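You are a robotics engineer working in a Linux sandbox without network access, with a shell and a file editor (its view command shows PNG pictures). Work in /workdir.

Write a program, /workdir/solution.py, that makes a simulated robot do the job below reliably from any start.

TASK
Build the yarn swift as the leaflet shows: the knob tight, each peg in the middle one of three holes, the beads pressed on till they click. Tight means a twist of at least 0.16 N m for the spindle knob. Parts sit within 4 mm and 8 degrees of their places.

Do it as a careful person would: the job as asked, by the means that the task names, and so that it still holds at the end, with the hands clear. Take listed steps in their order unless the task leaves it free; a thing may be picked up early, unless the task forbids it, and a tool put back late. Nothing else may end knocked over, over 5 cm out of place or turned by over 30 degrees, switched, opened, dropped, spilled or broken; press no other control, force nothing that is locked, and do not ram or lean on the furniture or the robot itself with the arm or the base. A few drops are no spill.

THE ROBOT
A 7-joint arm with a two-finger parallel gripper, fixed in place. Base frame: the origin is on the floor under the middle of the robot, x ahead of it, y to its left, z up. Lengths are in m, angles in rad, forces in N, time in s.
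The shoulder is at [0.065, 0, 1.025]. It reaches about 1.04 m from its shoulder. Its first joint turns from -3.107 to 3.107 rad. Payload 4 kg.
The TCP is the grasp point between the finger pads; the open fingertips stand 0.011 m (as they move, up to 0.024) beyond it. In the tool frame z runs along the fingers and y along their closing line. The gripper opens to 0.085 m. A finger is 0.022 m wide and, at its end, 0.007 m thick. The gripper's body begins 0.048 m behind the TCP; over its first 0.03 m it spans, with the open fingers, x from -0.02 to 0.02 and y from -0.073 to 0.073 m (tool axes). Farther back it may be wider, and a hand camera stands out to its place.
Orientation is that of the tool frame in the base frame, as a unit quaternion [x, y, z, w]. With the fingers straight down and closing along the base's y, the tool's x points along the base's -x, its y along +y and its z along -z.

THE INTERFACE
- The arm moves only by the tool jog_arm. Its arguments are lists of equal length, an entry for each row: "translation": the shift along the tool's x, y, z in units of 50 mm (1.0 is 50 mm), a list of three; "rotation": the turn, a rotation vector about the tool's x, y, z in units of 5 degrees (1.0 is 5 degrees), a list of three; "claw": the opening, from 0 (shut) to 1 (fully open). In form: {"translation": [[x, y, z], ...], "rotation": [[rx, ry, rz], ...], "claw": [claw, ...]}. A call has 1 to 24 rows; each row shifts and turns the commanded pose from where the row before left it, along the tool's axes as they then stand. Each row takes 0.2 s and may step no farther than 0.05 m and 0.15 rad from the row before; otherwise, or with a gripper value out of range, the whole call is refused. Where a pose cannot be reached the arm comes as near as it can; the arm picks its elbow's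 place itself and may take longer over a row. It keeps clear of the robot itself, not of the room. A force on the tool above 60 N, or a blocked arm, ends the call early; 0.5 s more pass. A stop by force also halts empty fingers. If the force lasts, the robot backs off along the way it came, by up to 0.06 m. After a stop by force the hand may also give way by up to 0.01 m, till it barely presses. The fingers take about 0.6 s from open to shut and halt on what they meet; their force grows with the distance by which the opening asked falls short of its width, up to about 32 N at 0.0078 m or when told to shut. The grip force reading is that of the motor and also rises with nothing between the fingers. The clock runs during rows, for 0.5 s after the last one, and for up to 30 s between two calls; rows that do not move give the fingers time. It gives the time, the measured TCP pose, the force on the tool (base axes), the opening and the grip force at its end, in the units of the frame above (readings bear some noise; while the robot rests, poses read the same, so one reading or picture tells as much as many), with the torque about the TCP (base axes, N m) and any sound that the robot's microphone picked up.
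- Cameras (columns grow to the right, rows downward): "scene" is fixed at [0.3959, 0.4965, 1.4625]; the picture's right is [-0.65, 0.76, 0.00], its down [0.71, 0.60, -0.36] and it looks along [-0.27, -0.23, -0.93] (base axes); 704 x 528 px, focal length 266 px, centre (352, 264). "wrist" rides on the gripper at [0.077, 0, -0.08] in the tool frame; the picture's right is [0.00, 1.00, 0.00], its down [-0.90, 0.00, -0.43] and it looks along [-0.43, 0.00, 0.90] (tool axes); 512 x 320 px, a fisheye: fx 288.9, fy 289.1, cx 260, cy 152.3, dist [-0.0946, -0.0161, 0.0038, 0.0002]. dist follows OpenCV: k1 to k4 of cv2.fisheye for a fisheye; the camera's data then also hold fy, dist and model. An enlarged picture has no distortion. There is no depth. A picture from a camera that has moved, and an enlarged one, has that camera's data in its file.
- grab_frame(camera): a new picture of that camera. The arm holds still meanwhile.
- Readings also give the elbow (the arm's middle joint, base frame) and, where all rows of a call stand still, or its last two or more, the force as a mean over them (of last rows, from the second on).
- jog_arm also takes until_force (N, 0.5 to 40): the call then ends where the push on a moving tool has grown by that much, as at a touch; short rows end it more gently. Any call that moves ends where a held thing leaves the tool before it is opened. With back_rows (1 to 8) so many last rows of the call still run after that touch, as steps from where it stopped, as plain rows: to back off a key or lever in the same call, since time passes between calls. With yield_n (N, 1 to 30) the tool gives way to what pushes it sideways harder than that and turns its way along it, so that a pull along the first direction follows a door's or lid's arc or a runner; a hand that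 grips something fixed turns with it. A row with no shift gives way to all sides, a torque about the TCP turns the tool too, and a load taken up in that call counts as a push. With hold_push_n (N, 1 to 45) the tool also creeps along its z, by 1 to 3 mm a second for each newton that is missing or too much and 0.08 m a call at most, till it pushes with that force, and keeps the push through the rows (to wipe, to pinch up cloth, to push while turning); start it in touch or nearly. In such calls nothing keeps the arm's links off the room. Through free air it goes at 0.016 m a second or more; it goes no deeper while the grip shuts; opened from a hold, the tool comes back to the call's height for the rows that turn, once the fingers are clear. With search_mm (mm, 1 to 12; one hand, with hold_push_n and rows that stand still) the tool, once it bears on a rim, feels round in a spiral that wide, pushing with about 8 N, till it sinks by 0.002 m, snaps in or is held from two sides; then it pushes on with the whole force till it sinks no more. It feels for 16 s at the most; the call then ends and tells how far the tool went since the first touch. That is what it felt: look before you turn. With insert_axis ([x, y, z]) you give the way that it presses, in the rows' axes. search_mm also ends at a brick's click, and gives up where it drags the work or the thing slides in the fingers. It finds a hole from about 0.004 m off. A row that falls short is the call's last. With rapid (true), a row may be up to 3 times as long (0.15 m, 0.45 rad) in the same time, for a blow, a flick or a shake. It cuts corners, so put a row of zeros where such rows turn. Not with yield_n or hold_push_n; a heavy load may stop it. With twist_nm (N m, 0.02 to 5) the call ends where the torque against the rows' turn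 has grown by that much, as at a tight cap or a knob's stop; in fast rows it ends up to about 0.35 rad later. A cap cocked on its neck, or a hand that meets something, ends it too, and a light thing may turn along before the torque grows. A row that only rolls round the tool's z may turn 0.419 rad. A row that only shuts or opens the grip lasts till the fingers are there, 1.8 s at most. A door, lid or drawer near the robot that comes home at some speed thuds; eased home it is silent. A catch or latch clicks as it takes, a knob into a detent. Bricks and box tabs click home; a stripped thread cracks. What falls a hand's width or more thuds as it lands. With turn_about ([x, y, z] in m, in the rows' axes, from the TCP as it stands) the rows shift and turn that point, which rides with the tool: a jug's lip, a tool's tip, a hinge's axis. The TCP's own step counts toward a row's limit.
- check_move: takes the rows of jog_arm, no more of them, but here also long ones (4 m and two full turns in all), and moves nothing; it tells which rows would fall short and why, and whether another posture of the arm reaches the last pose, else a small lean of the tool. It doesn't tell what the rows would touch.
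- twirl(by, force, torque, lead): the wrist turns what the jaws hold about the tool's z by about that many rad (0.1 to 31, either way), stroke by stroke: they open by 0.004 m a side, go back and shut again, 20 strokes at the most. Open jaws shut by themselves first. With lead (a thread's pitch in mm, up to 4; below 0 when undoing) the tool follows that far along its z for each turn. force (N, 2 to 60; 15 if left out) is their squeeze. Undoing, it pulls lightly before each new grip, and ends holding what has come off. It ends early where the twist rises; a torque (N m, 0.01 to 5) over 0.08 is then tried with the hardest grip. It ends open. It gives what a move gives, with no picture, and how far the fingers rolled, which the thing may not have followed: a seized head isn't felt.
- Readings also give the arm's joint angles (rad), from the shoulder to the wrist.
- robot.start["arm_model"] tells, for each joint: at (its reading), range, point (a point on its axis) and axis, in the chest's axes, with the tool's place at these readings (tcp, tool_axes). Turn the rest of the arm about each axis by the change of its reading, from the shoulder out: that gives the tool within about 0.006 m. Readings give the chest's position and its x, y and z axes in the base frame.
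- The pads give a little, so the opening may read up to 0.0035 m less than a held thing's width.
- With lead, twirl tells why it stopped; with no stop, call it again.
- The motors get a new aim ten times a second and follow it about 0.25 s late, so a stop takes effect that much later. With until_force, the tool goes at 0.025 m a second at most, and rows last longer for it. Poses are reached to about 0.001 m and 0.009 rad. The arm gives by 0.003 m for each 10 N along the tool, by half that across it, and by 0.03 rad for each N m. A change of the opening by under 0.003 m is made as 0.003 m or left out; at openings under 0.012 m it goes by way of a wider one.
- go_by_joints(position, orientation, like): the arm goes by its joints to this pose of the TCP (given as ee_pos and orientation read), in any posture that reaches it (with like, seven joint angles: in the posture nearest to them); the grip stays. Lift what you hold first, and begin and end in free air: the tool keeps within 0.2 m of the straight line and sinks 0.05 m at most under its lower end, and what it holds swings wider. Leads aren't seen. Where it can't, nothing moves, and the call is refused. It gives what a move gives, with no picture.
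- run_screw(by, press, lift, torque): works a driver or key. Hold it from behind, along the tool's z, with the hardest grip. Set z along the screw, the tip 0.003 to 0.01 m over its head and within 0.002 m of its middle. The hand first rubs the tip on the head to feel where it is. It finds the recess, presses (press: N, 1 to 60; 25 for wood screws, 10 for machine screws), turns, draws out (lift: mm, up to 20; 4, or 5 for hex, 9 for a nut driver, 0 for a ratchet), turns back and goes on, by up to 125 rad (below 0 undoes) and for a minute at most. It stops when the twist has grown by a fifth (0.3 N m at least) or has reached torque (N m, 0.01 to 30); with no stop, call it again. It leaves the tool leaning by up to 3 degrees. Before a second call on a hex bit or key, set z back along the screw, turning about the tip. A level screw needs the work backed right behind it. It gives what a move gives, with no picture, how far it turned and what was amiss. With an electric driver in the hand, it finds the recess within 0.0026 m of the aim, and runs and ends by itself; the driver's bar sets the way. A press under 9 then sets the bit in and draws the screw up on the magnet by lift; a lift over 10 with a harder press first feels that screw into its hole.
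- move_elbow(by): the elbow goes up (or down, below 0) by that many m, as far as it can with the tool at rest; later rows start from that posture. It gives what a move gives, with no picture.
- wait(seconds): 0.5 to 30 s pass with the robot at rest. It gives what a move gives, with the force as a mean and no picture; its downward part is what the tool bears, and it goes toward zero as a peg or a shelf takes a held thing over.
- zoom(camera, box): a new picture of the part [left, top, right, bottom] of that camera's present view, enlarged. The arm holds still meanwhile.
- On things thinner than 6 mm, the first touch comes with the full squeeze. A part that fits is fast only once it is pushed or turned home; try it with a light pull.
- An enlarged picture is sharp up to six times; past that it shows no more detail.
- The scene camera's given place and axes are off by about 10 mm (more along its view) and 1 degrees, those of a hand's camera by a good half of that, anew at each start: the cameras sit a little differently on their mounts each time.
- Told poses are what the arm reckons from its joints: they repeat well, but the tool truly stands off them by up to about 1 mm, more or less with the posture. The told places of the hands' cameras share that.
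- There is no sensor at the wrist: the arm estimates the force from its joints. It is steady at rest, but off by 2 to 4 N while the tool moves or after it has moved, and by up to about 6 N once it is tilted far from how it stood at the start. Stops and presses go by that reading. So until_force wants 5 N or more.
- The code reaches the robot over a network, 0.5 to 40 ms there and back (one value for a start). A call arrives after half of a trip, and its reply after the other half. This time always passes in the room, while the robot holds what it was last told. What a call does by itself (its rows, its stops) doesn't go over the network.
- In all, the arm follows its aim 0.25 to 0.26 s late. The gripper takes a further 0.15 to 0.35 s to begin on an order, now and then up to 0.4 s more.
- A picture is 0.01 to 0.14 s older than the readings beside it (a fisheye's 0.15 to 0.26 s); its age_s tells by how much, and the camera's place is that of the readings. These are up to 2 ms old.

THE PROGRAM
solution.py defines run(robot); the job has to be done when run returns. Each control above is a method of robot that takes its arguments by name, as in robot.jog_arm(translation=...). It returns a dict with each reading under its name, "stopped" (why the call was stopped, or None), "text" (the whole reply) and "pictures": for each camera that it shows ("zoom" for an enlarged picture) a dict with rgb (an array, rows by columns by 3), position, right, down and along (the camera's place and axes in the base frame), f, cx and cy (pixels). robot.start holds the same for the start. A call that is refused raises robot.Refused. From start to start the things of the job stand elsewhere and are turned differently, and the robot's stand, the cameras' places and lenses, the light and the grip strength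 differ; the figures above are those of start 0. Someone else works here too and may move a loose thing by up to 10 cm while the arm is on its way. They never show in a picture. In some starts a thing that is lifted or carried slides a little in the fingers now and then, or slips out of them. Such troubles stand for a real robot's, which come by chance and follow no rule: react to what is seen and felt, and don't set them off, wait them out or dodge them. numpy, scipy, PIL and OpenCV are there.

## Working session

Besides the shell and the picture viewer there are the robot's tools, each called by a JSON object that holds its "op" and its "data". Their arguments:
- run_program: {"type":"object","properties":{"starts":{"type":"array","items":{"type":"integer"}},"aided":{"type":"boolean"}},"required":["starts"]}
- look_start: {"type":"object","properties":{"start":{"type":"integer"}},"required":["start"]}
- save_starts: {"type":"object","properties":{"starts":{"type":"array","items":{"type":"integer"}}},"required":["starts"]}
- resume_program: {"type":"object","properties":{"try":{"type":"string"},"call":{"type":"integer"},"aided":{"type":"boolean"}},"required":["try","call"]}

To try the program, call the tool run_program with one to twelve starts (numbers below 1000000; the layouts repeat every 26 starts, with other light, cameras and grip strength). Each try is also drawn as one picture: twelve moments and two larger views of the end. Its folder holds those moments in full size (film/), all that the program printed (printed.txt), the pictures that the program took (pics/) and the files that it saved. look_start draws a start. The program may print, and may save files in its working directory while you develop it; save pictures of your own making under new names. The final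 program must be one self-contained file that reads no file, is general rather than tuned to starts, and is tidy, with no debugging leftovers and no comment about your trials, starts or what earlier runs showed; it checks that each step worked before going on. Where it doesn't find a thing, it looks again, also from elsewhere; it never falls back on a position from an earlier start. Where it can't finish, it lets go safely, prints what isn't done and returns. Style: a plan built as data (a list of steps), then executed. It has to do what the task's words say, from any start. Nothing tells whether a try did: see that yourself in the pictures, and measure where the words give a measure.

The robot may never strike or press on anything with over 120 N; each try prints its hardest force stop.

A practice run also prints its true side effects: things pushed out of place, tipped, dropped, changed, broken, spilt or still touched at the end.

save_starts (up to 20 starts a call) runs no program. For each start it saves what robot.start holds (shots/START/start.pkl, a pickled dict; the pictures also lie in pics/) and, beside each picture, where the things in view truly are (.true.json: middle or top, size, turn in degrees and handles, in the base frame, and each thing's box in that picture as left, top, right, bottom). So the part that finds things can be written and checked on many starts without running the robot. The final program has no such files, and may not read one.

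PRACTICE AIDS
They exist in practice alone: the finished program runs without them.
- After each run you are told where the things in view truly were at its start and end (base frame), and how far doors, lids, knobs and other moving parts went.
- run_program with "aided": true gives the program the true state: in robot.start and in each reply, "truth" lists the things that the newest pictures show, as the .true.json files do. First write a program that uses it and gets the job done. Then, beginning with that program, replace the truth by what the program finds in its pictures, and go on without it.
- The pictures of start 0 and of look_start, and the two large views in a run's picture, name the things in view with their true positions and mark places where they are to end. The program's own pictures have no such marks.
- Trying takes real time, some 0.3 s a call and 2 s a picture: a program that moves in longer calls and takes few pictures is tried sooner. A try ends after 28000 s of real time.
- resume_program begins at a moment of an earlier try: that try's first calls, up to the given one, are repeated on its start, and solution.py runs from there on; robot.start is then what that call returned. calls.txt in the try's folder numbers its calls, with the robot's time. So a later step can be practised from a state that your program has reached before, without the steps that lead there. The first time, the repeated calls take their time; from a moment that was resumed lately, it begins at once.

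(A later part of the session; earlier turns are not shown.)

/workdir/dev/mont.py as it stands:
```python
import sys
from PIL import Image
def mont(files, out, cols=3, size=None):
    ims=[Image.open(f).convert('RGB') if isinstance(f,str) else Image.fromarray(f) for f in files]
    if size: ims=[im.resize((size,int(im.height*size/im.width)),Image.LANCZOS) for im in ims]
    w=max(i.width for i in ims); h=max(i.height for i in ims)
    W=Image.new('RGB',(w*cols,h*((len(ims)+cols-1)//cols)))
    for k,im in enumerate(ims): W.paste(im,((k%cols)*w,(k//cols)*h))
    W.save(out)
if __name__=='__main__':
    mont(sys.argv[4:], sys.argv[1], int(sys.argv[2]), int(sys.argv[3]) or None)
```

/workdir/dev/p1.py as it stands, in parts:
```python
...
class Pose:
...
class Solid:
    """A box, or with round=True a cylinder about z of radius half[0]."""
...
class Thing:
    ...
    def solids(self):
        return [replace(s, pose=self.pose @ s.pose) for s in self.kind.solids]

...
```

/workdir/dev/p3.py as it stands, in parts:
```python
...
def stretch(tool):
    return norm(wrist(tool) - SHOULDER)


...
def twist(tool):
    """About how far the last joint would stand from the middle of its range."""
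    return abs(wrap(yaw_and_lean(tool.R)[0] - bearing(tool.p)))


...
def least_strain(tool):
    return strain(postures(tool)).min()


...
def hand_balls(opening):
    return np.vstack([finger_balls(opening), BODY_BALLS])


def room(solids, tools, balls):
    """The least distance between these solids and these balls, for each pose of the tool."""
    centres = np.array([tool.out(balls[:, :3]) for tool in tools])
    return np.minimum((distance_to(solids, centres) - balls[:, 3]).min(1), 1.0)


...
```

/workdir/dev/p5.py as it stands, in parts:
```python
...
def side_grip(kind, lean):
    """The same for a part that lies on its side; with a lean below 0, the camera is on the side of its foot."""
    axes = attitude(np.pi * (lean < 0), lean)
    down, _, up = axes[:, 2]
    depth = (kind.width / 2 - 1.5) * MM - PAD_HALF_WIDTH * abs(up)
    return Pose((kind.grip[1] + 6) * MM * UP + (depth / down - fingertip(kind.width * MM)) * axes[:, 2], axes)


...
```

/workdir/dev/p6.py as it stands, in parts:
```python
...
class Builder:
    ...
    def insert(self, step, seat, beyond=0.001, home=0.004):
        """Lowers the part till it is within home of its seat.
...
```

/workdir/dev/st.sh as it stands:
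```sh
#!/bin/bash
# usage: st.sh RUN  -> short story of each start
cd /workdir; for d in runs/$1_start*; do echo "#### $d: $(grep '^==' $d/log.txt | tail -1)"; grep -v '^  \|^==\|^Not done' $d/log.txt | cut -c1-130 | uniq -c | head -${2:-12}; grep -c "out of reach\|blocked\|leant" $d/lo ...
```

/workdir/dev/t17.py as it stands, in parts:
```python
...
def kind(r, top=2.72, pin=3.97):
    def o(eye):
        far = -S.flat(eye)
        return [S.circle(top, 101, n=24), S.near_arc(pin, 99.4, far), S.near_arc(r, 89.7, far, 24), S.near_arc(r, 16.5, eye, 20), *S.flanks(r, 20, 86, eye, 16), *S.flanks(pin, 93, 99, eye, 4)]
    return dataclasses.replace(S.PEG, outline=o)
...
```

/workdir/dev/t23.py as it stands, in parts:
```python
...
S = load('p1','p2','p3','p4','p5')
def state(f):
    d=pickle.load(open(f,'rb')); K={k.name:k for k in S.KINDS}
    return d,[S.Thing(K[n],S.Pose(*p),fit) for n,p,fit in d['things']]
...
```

View /workdir/tmp/m.jpg

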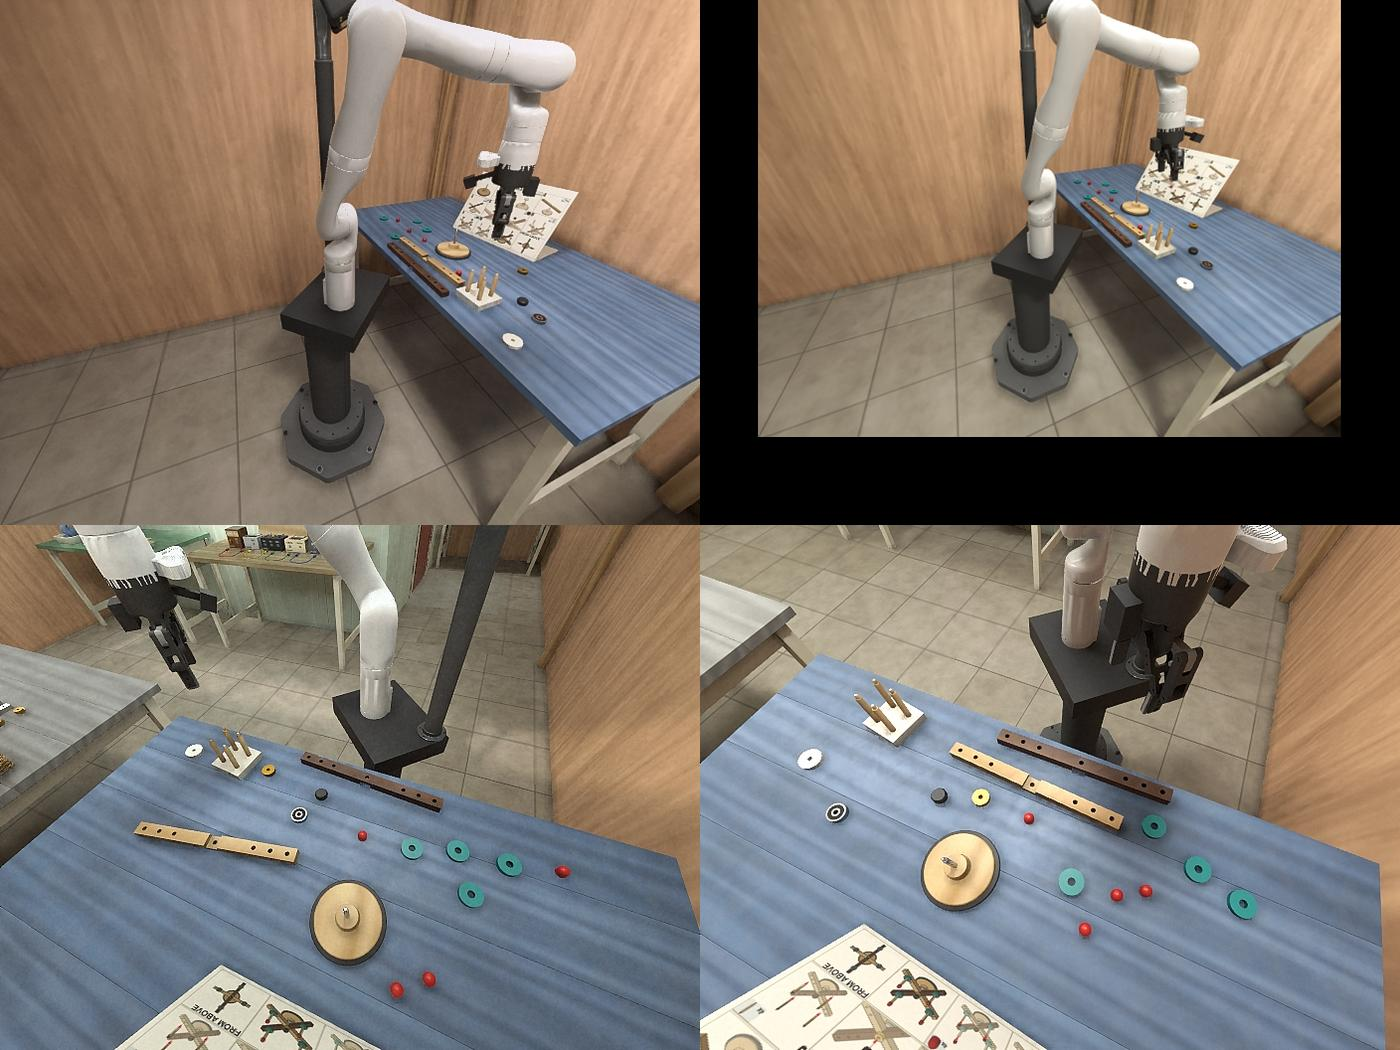

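```bash
cd /workdir; python3 dev/mont.py tmp/m.jpg 3 500 runs/047_start10/v165.jpg runs/047_start10/v167.jpg runs/047_start10/v169.jpg runs/047_start10/v171.jpg runs/047_start10/v173.jpg runs/047_start10/v175.jpg; awk '/== bead 4 on its peg/{f=1} f' runs/047_start10/log.txt | grep '^   v\|^==\|^bead' | sed -n 24,100p | cut -c1-150; bash dev/st.sh 045 5
```

```text
   v166 cross q0.65 n223 at [322.78 559.62  62.  ] d [ 0.   -0.23  0.  ] rot [ 0.    0.   -0.18]
   v167 peg bead q0.56 n43 at [304.09 412.88 188.38] d [-2.89 -1.25 -0.13] rot [-1.88  0.3  -0.  ]
   v167 peg bead q0.47 n43 at [307.29 418.2  190.87] d [0.32 4.07 2.36] rot [12.02  7.48  0.01]
   v167 peg bead q0.58 n45 at [309.02 415.   179.85] d [ 2.03  0.89 -2.66] rot [-1.56 10.16 -0.02]
   v167 peg bead q0.35 n43 at [308.98 417.55 185.76] d [ 3.31  3.65 -2.91] rot [ 0.04  0.06 -0.  ]
   v167 peg bead q0.42 n40 at [307.26 418.11 191.49] d [-1.03  3.76  2.86] rot [-1.28 -0.46 -0.  ]
   v167 peg bead q0.25 n44 at [305.8  416.85 188.4 ] d [ 1.47  3.19 -0.75] rot [-0.13  0.15 -0.  ]
   v167 peg bead q0.47 n49 at [312.86 414.36 183.59] d [ 3.21 -0.23 -5.48] rot [ 0.47 -0.04  0.  ]
   v167 yarn peg q0.82 n66 at [346.4  421.27  66.8 ] d [-0.37 -0.19  0.  ] rot [0. 0. 0.]
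   v167 yarn peg q0.82 n66 at [346.41 421.27  66.8 ] d [-0.37 -0.19  0.  ] rot [0. 0. 0.]
bead 4 on its peg: the peg bead doesn't go on
== bead 4 on its peg  t=1556
bead 4 on its peg: the hand doesn't get to its place
== bead 4 on its peg  t=1570
bead 4 on its peg: the hand doesn't get to its place
== bead 4 on its peg  t=1580
   v168 cross q0.71 n349 at [323.01 559.53  62.  ] d [ 0.23 -0.09  0.  ] rot [0.   0.   0.43]
   v169 cross q0.71 n345 at [323.06 559.55  62.  ] d [0.06 0.02 0.  ] rot [0. 0. 0.]
   v170 peg bead q0.56 n39 at [353.68 380.49 188.96] d [-0.16 -0.36  0.63] rot [-0.61 -0.34 -0.  ]
   v170 peg bead q0.56 n39 at [353.55 380.23 189.14] d [-0.3  -0.62  0.81] rot [-0.97  0.16 -0.  ]
   v170 peg bead q0.44 n45 at [353.97 383.88 184.03] d [0.12 3.03 1.69] rot [-1.14 -0.59 -0.  ]
   v170 peg bead q0.53 n43 at [353.33 379.91 186.93] d [-0.73  0.32 -2.18] rot [ 0.1  -0.88 -0.  ]
   v170 peg bead q0.32 n41 at [355.66 385.74 191.25] d [2.06 3.5  3.42] rot [-0.15  0.05  0.  ]
   v170 peg bead q0.36 n44 at [351.51 380.08 192.7 ] d [-2.74  1.63  2.46] rot [0.45 1.22 0.  ]
   v170 peg bead q0.34 n50 at [351.31 382.78 193.83] d [-2.03 -1.04  6.2 ] rot [1.82 7.55 0.01]
   v170 yarn peg q0.85 n61 at [348.56 421.84  66.8 ] d [0.84 0.45 0.  ] rot [0. 0. 0.]
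   v170 yarn peg q0.85 n61 at [348.56 421.84  66.8 ] d [0.84 0.45 0.  ] rot [0. 0. 0.]
bead 4 on its peg: the peg bead doesn't go on
== bead 4 on its peg  t=1608
   v171 cross q0.75 n316 at [322.76 559.92  62.  ] d [-0.31  0.37  0.  ] rot [ 0.    0.   -0.03]
   v172 peg bead q0.57 n42 at [351.45 463.73 187.32] d [-0.85  1.22 -1.08] rot [0.42 5.55 0.01]
   v172 peg bead q0.33 n46 at [350.66 466.66 192.89] d [-1.63  4.15  4.48] rot [0.89 6.52 0.02]
   v172 peg bead q0.39 n41 at [355.4  473.37 177.23] d [ 2.91 10.86 -5.17] rot [0.29 3.49 0.01]
   v172 peg bead q0.32 n44 at [356.11 465.05 192.28] d [3.95 3.81 3.05] rot [-0.53 -8.05 -0.01]
   v172 peg bead q0.50 n40 at [355.47 469.3  186.84] d [ 3.04  5.37 -1.01] rot [0.55 4.88 0.01]
   v172 peg bead q0.36 n44 at [354.47 461.25 195.56] d [2.45 1.15 5.14] rot [-0.41 -0.28 -0.01]
   v172 peg bead q0.37 n41 at [356.24 471.48 183.24] d [ 3.67  5.92 -4.36] rot [0.56 0.35 0.02]
   v172 yarn peg q0.92 n60 at [348.2  421.77  66.8 ] d [ 0.01 -0.43  0.  ] rot [0. 0. 0.]
   v172 yarn peg q0.92 n65 at [348.19 421.77  66.8 ] d [ 0.   -0.43  0.  ] rot [0. 0. 0.]
bead 4 on its peg: the peg bead doesn't go on
== bead 4 on its peg  t=1623
bead 4 on its peg: the hand doesn't get to its place
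== bead 4 on its peg  t=1636
   v173 cross q0.66 n200 at [322.43 560.17  62.  ] d [-0.33  0.25  0.  ] rot [0.  0.  0.1]
   v174 peg bead q0.66 n41 at [383.67 437.59 189.05] d [-1.71 -1.4   1.66] rot [-2.51 -1.99 -0.  ]
   v174 yarn peg q0.83 n71 at [347.59 422.46  66.8 ] d [-0.53  0.39  0.  ] rot [0. 0. 0.]
   v174 yarn peg q0.83 n71 at [347.6  422.46  66.8 ] d [-0.52  0.4   0.  ] rot [0. 0. 0.]
bead 4 on its peg: the peg bead doesn't go on
== bead 4 on its peg  t=1658
bead 4 on its peg: the hand doesn't get to its place
#### runs/045_start0: == hand clear  t=1421
      1 ball bearing on the spindle: the ball bearing doesn't go on
      1 The yarn swift is built.
   reach-or-block lines: 0
#### runs/045_start1: == hand clear  t=1389
      1 The yarn swift is built.
   reach-or-block lines: 0
#### runs/045_start12: == hand clear  t=1455
      1 make room round the base: the fingers missed the brass collar
      1 make room round the base: the brass collar has been moved
      1 The yarn swift is built.
   reach-or-block lines: 0
#### runs/045_start3: == hand clear  t=1371
      1 disc 2 over its peg: the part slipped out of the fingers
      1 The yarn swift is built.
   reach-or-block lines: 0
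#### runs/045_start4: == hand clear  t=1427
      1 ball bearing on the spindle: the ball bearing doesn't go on
      1 The yarn swift is built.
   reach-or-block lines: 0
#### runs/045_start5: == bead 4 on its peg  t=1640
      1 ball bearing on the spindle: the ball bearing doesn't go on
      1 bead 1 on its peg: the part slipped out of the fingers
      3 bead 4 on its peg: the peg bead isn't where it was
      1 bead 4 on its peg: the peg bead isn't in its place
      1 bead 4 on its peg: the peg bead is nowhere to be seen
   reach-or-block lines: 0
#### runs/045_start6: == hand clear  t=1580
      1 ball bearing on the spindle: the ball bearing doesn't go on
      1 dark arm across it, notch down: the part slipped out of the fingers
      1 dark arm across it, notch down: the dark arm doesn't go on
      1 The yarn swift is built.
   reach-or-block lines: 0
#### runs/045_start7: == hand clear  t=1484
      1 ball bearing on the spindle: the ball bearing doesn't go on
      1 thrust washer on the bearing: the fingers missed the thrust washer
      1 thrust washer on the bearing: the thrust washer has been moved
      1 The yarn swift is built.
   reach-or-block lines: 0Traceback (most recent call last):
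  File "/workdir/dev/mont.py", line 11, in <module>
    mont(sys.argv[4:], sys.argv[1], int(sys.argv[2]), int(sys.argv[3]) or None)
    ~~~~^^^^^^^^^^^^^^^^^^^^^^^^^^^^^^^^^^^^^^^^^^^^^^^^^^^^^^^^^^^^^^^^^^^^^^^
  File "/workdir/dev/mont.py", line 4, in mont
    ims=[Image.open(f).convert('RGB') if isinstance(f,str) else Image.fromarray(f) for f in files]
         ~~~~~~~~~~^^^
    fp = builtins.open(filename, "rb")
FileNotFoundError: [Errno 2] No such file or directory: 'runs/047_start10/v175.jpg'
```

View /workdir/tmp/m.jpg

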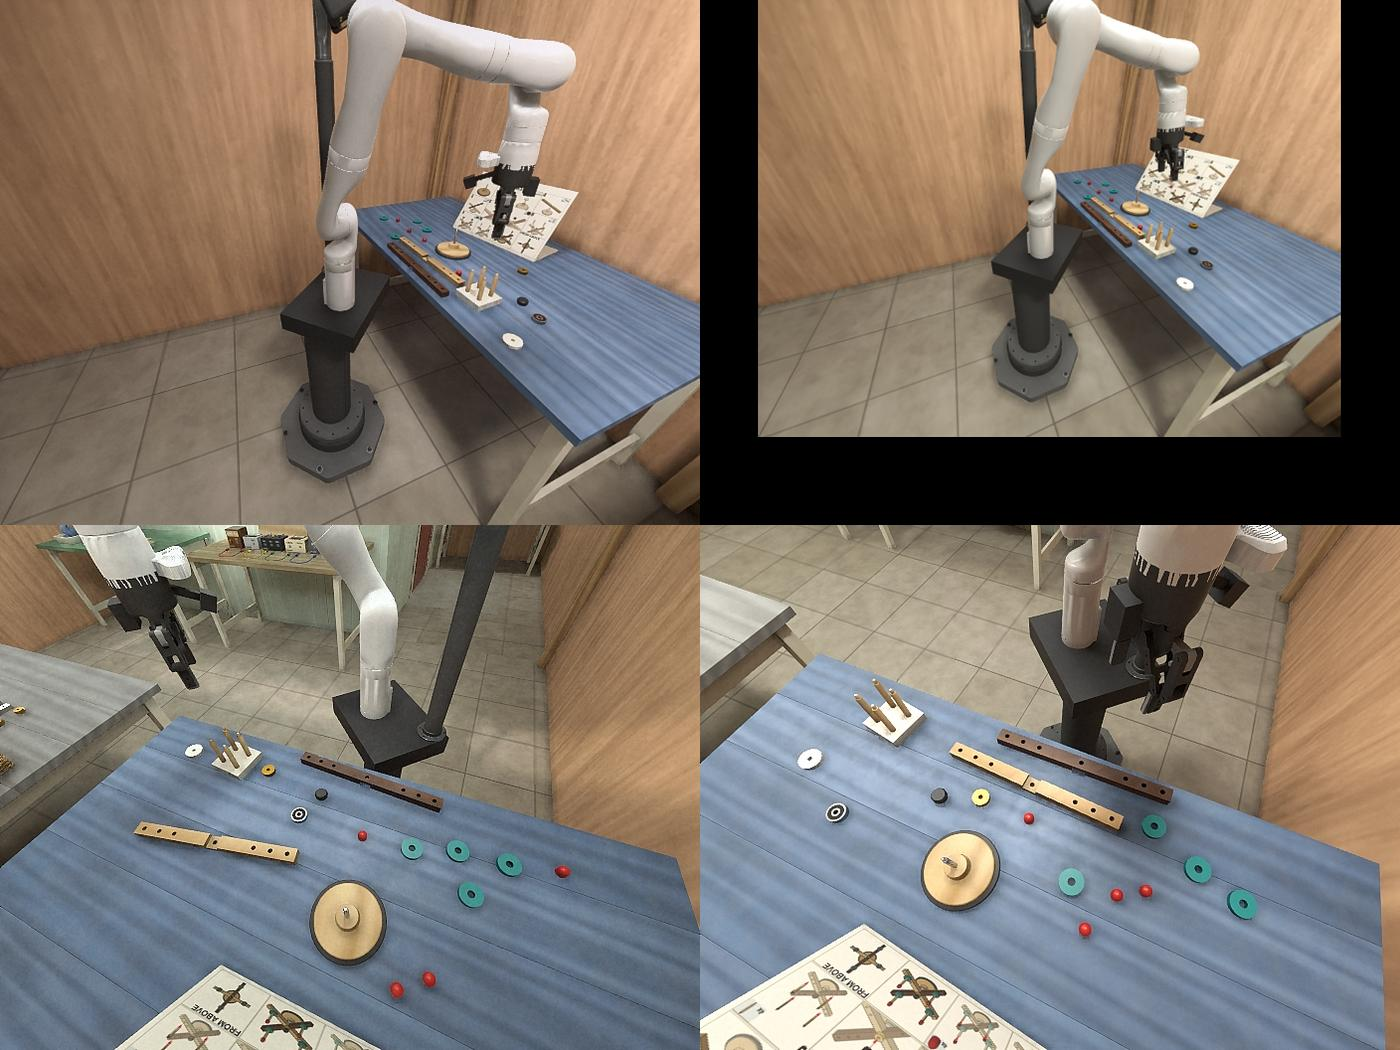

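```bash
cd /workdir; python3 dev/mont.py tmp/m.jpg 3 480 runs/047_start10/v165.jpg runs/047_start10/v167.jpg runs/047_start10/v174.jpg; cat runs/047_start10/printed.txt | tail -30 | cut -c1-200
```

```text
bead 4 on its peg: the peg bead doesn't go on
bead 4 on its peg: the hand doesn't get to its place
bead 4 on its peg: the hand doesn't get to its place
bead 4 on its peg: the peg bead doesn't go on
bead 4 on its peg: the peg bead doesn't go on
bead 4 on its peg: the hand doesn't get to its place
bead 4 on its peg: the peg bead doesn't go on
bead 4 on its peg: the hand doesn't get to its place
```

View /workdir/tmp/m.jpg

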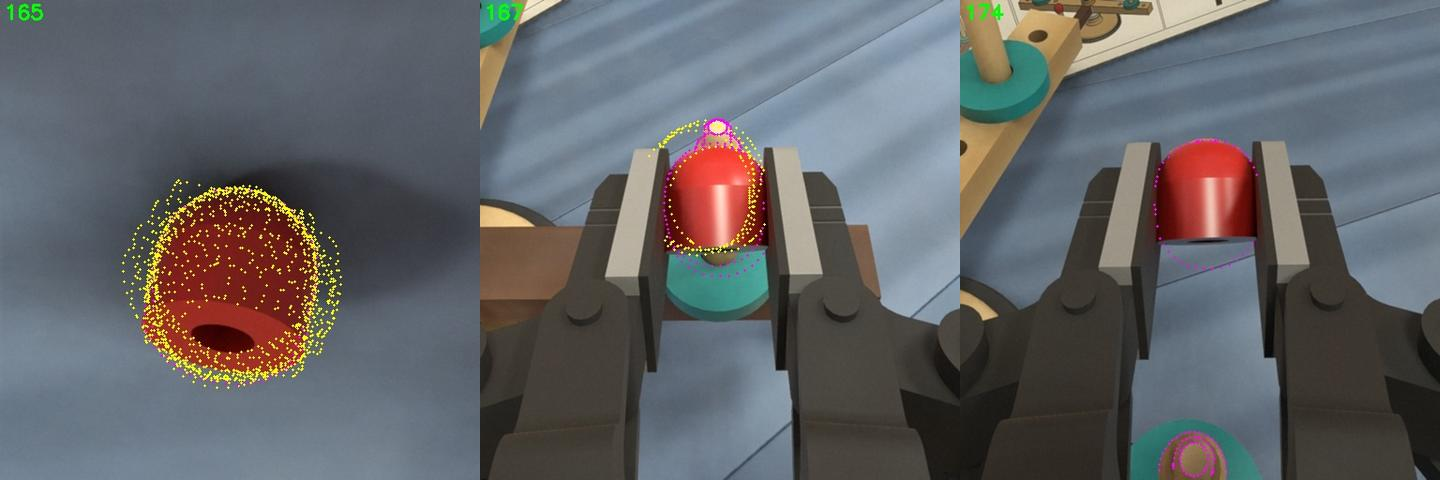

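```bash
cd /workdir; grep -H "slipped out\|leaves the tool\|left the tool" runs/*/log.txt runs/*/printed.txt 2>/dev/null | grep -v '   t' | sed 's/runs\///; s/\/log.txt//; s/\/printed.txt//' | sort -u | cut -c1-120 | head -50; for s in 2 6 12; do echo "## $s"; grep -v '^   ' runs/047_start$s/log.txt | grep -v '^==' | cut -c1-140 | uniq -c; done
```

```text
014_start1:make room round the base: the part slipped out of the fingers; trying again
014_start6:dark arm across it, notch down: the part slipped out of the fingers; trying again
035_start3:dark arm across it, notch down: the part slipped out of the fingers
041_start5:disc 4 over its peg: the part slipped out of the fingers
045_start3:disc 2 over its peg: the part slipped out of the fingers
045_start5:bead 1 on its peg: the part slipped out of the fingers
045_start6:dark arm across it, notch down: the part slipped out of the fingers
047_start3:ball bearing on the spindle: the part slipped out of the fingers
047_start7:bead 1 on its peg: the part slipped out of the fingers
## 2
      1 ball bearing on the spindle: the ball bearing doesn't go on
      1 DEV drop peg 3 in its middle hole from [697.74 194.24 197.18] tilt 20
      1 DEV   landed [0.607, 0.203, 0.747] tilt 90 yaw 84.0
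      1 peg 3 in its middle hole: dev slip
      1 DEV drop disc 4 over its peg from [288.59 774.57  43.34] tilt 6
      1 disc 4 over its peg: dev slip
      1 bead 2 on its peg: the fingers missed the peg bead
      1 bead 2 on its peg: the peg bead has been moved
      1 DEV drop bead 3 on its peg from [346.21 482.06  62.03] tilt 22
      1 DEV   landed [0.522, 0.564, 0.751] tilt 88 yaw 67.0
      1 bead 3 on its peg: dev slip
      8 bead 4 on its peg: the fingers couldn't get at the peg bead
      1 Not done: bead 4 on its peg; bead 4 pressed till it clicks; check the discs and beads
## 6
      1 calibrate the hand camera: too few views of the disc
      1 ball bearing on the spindle: the ball bearing doesn't go on
      1 DEV drop knob, screwed tight from [620.24 308.13  86.36] tilt 5
      1 DEV   landed [0.644, 0.324, 0.749] tilt 0 yaw 56.0
      1 knob, screwed tight: dev slip
      1 DEV drop peg 2 in its middle hole from [552.33  79.12 191.25] tilt 15
      1 DEV   landed [0.583, -0.03, 0.747] tilt 90 yaw -110.0
      1 peg 2 in its middle hole: dev slip
      1 peg 4 in its middle hole: the yarn peg is nowhere to be seen
      1 Not done: peg 4 in its middle hole; check the pegs; disc 1 over its peg; disc 2 over its peg; disc 3 over its peg; disc 4 over its peg; bead
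## 12
      1 DEV drop dark arm across it, notch down from [273.37 288.04  56.74] tilt 0
      1 DEV   landed [0.275, 0.289, 0.751] tilt 0 yaw -42.0
      1 dark arm across it, notch down: dev slip
      1 DEV drop peg 1 in its middle hole from [547.2   23.71 169.6 ] tilt 23
      1 DEV   landed [0.695, 0.056, 0.757] tilt 106 yaw -54.0
      1 peg 1 in its middle hole: dev slip
      8 peg 4 in its middle hole: the fingers couldn't get at the yarn peg
      1 Not done: peg 4 in its middle hole; check the pegs; disc 1 over its peg; disc 2 over its peg; disc 3 over its peg; disc 4 over its peg; bead
```

```bash
cd /workdir; for s in 2 6 12; do ls runs/047_start$s/state_* | tail -2; ls runs/047_start$s/v*.jpg | tail -1; done; python3 dev/mont.py tmp/m.jpg 3 520 runs/047_start2/film/$(ls runs/047_start2/film | tail -1) runs/047_start6/film/$(ls runs/047_start6/film | tail -1) runs/047_start12/film/$(ls runs/047_start12/film | tail -1) $(ls runs/047_start2/v*.jpg | tail -1) $(ls runs/047_start6/v*.jpg | tail -1) $(ls runs/047_start12/v*.jpg | tail -1)
```

```text
runs/047_start2/state_1542.pkl
runs/047_start2/state_1547.pkl
runs/047_start2/v196.jpg
runs/047_start6/state_1054.pkl
runs/047_start6/state_1096.pkl
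runs/047_start6/v159.jpg
runs/047_start12/state_1095.pkl
runs/047_start12/state_1170.pkl
runs/047_start12/v162.jpg
```

View /workdir/tmp/m.jpg

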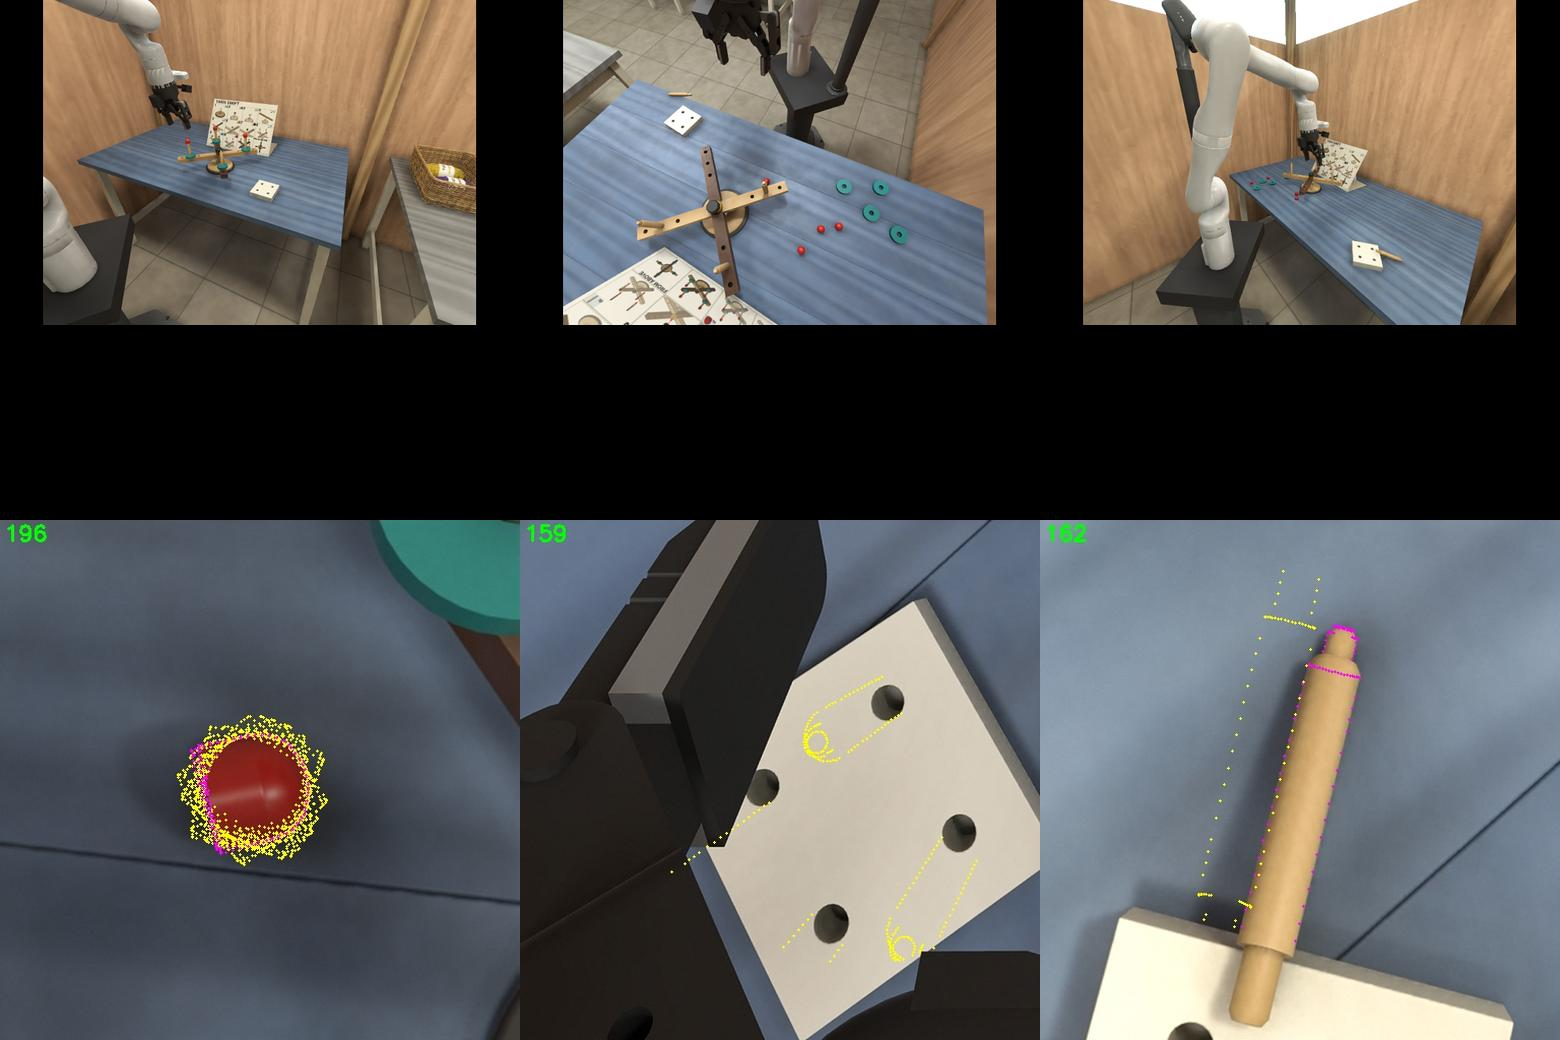

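```bash
cd /workdir; cat > dev/t25.py <<'E'
import sys; sys.path.insert(0,'/workdir/dev')
from t23 import *
d,T=state('/workdir/runs/047_start2/state_1547.pkl')
leaf=[S.Solid(S.Pose(*p),h) for p,h in d['leaflet']]
for t in T: print(t.kind.name,t.pose.p*1000,t.fitted, t.pose.R[:,2])
b=[t for t in T if t.kind is S.BEAD and not t.fitted][0]
print('planned',d['planned'][0],S.Pose(*d['planned']).yaw/S.DEG,S.Pose(*d['cross']).yaw/S.DEG)
sol=[s for t in T if t is not b for s in t.solids()]
balls=S.hand_balls(.033)
for lean in S.LYING_LEANS:
    tool=b.pose@S.side_grip(S.BEAD,lean*S.DEG); tools=[tool+k*S.UP for k in (0,.03,.06,.09,.12,.16)]
    print(lean,'twist %.0f'%(S.twist(tool)/S.DEG),'stretch %.3f %.3f'%(S.stretch(tool),S.stretch(tools[2])),'strain %.1f'%S.least_strain(tool),'leaf %.3f'%S.room(leaf,tools,balls).min(),'rest %.3f'%S.room(sol,tools,balls).min())
E
python3 dev/t25.py
```

```text
dark arm [559.65 428.55 802.  ] True [0. 0. 1.]
pale arm [559.65 428.55 802.  ] True [0. 0. 1.]
peg bead [697.95 414.88 899.8 ] True [0. 0. 1.]
yarn rest disc [697.55 414.25 824.  ] True [0. 0. 1.]
thrust washer [559.65 428.55 793.  ] True [0. 0. 1.]
spindle knob [559.65 428.55 836.5 ] True [0. 0. 1.]
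brass collar [559.65 428.55 824.  ] True [0. 0. 1.]
base [559.65 428.55 740.  ] True [0. 0. 1.]
peg rack [698.69 149.01 740.  ] False [0. 0. 1.]
ball bearing [559.65 428.55 782.  ] True [0. 0. 1.]
yarn peg [420.84 440.86 806.8 ] True [0. 0. 1.]
yarn peg [573.83 567.91 806.8 ] True [0. 0. 1.]
yarn peg [698.22 414.87 806.8 ] True [0. 0. 1.]
peg bead [420.86 441.   899.8 ] True [0. 0. 1.]
peg bead [573.86 568.   899.8 ] True [0. 0. 1.]
yarn rest disc [573.76 567.36 824.  ] True [0. 0. 1.]
yarn peg [544.72 288.29 806.8 ] True [0. 0. 1.]
yarn rest disc [421.11 441.47 824.  ] True [0. 0. 1.]
yarn rest disc [544.72 288.29 824.  ] True [0. 0. 1.]
peg bead [512.08 569.35 751.  ] False [ 0.89 -0.46  0.  ]
planned [0.56 0.43 0.74] -4.399015574957335 -5.576697641518963
70 twist 78 stretch 0.759 0.764 strain 0.1 leaf 0.083 rest -0.029
62 twist 78 stretch 0.774 0.777 strain 0.1 leaf 0.079 rest -0.026
78 twist 78 stretch 0.746 0.752 strain 0.1 leaf 0.086 rest -0.026
90 twist 79 stretch 0.730 0.737 strain 0.0 leaf 0.089 rest -0.015
-90 twist 101 stretch 0.730 0.737 strain 0.0 leaf 0.089 rest -0.002
110 twist 79 stretch 0.716 0.721 strain 0.0 leaf 0.093 rest -0.009
-110 twist 101 stretch 0.716 0.721 strain 0.0 leaf 0.093 rest 0.015
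125 twist 80 stretch 0.716 0.718 strain 0.0 leaf 0.094 rest 0.016
-125 twist 100 stretch 0.716 0.718 strain 0.0 leaf 0.094 rest 0.016
```

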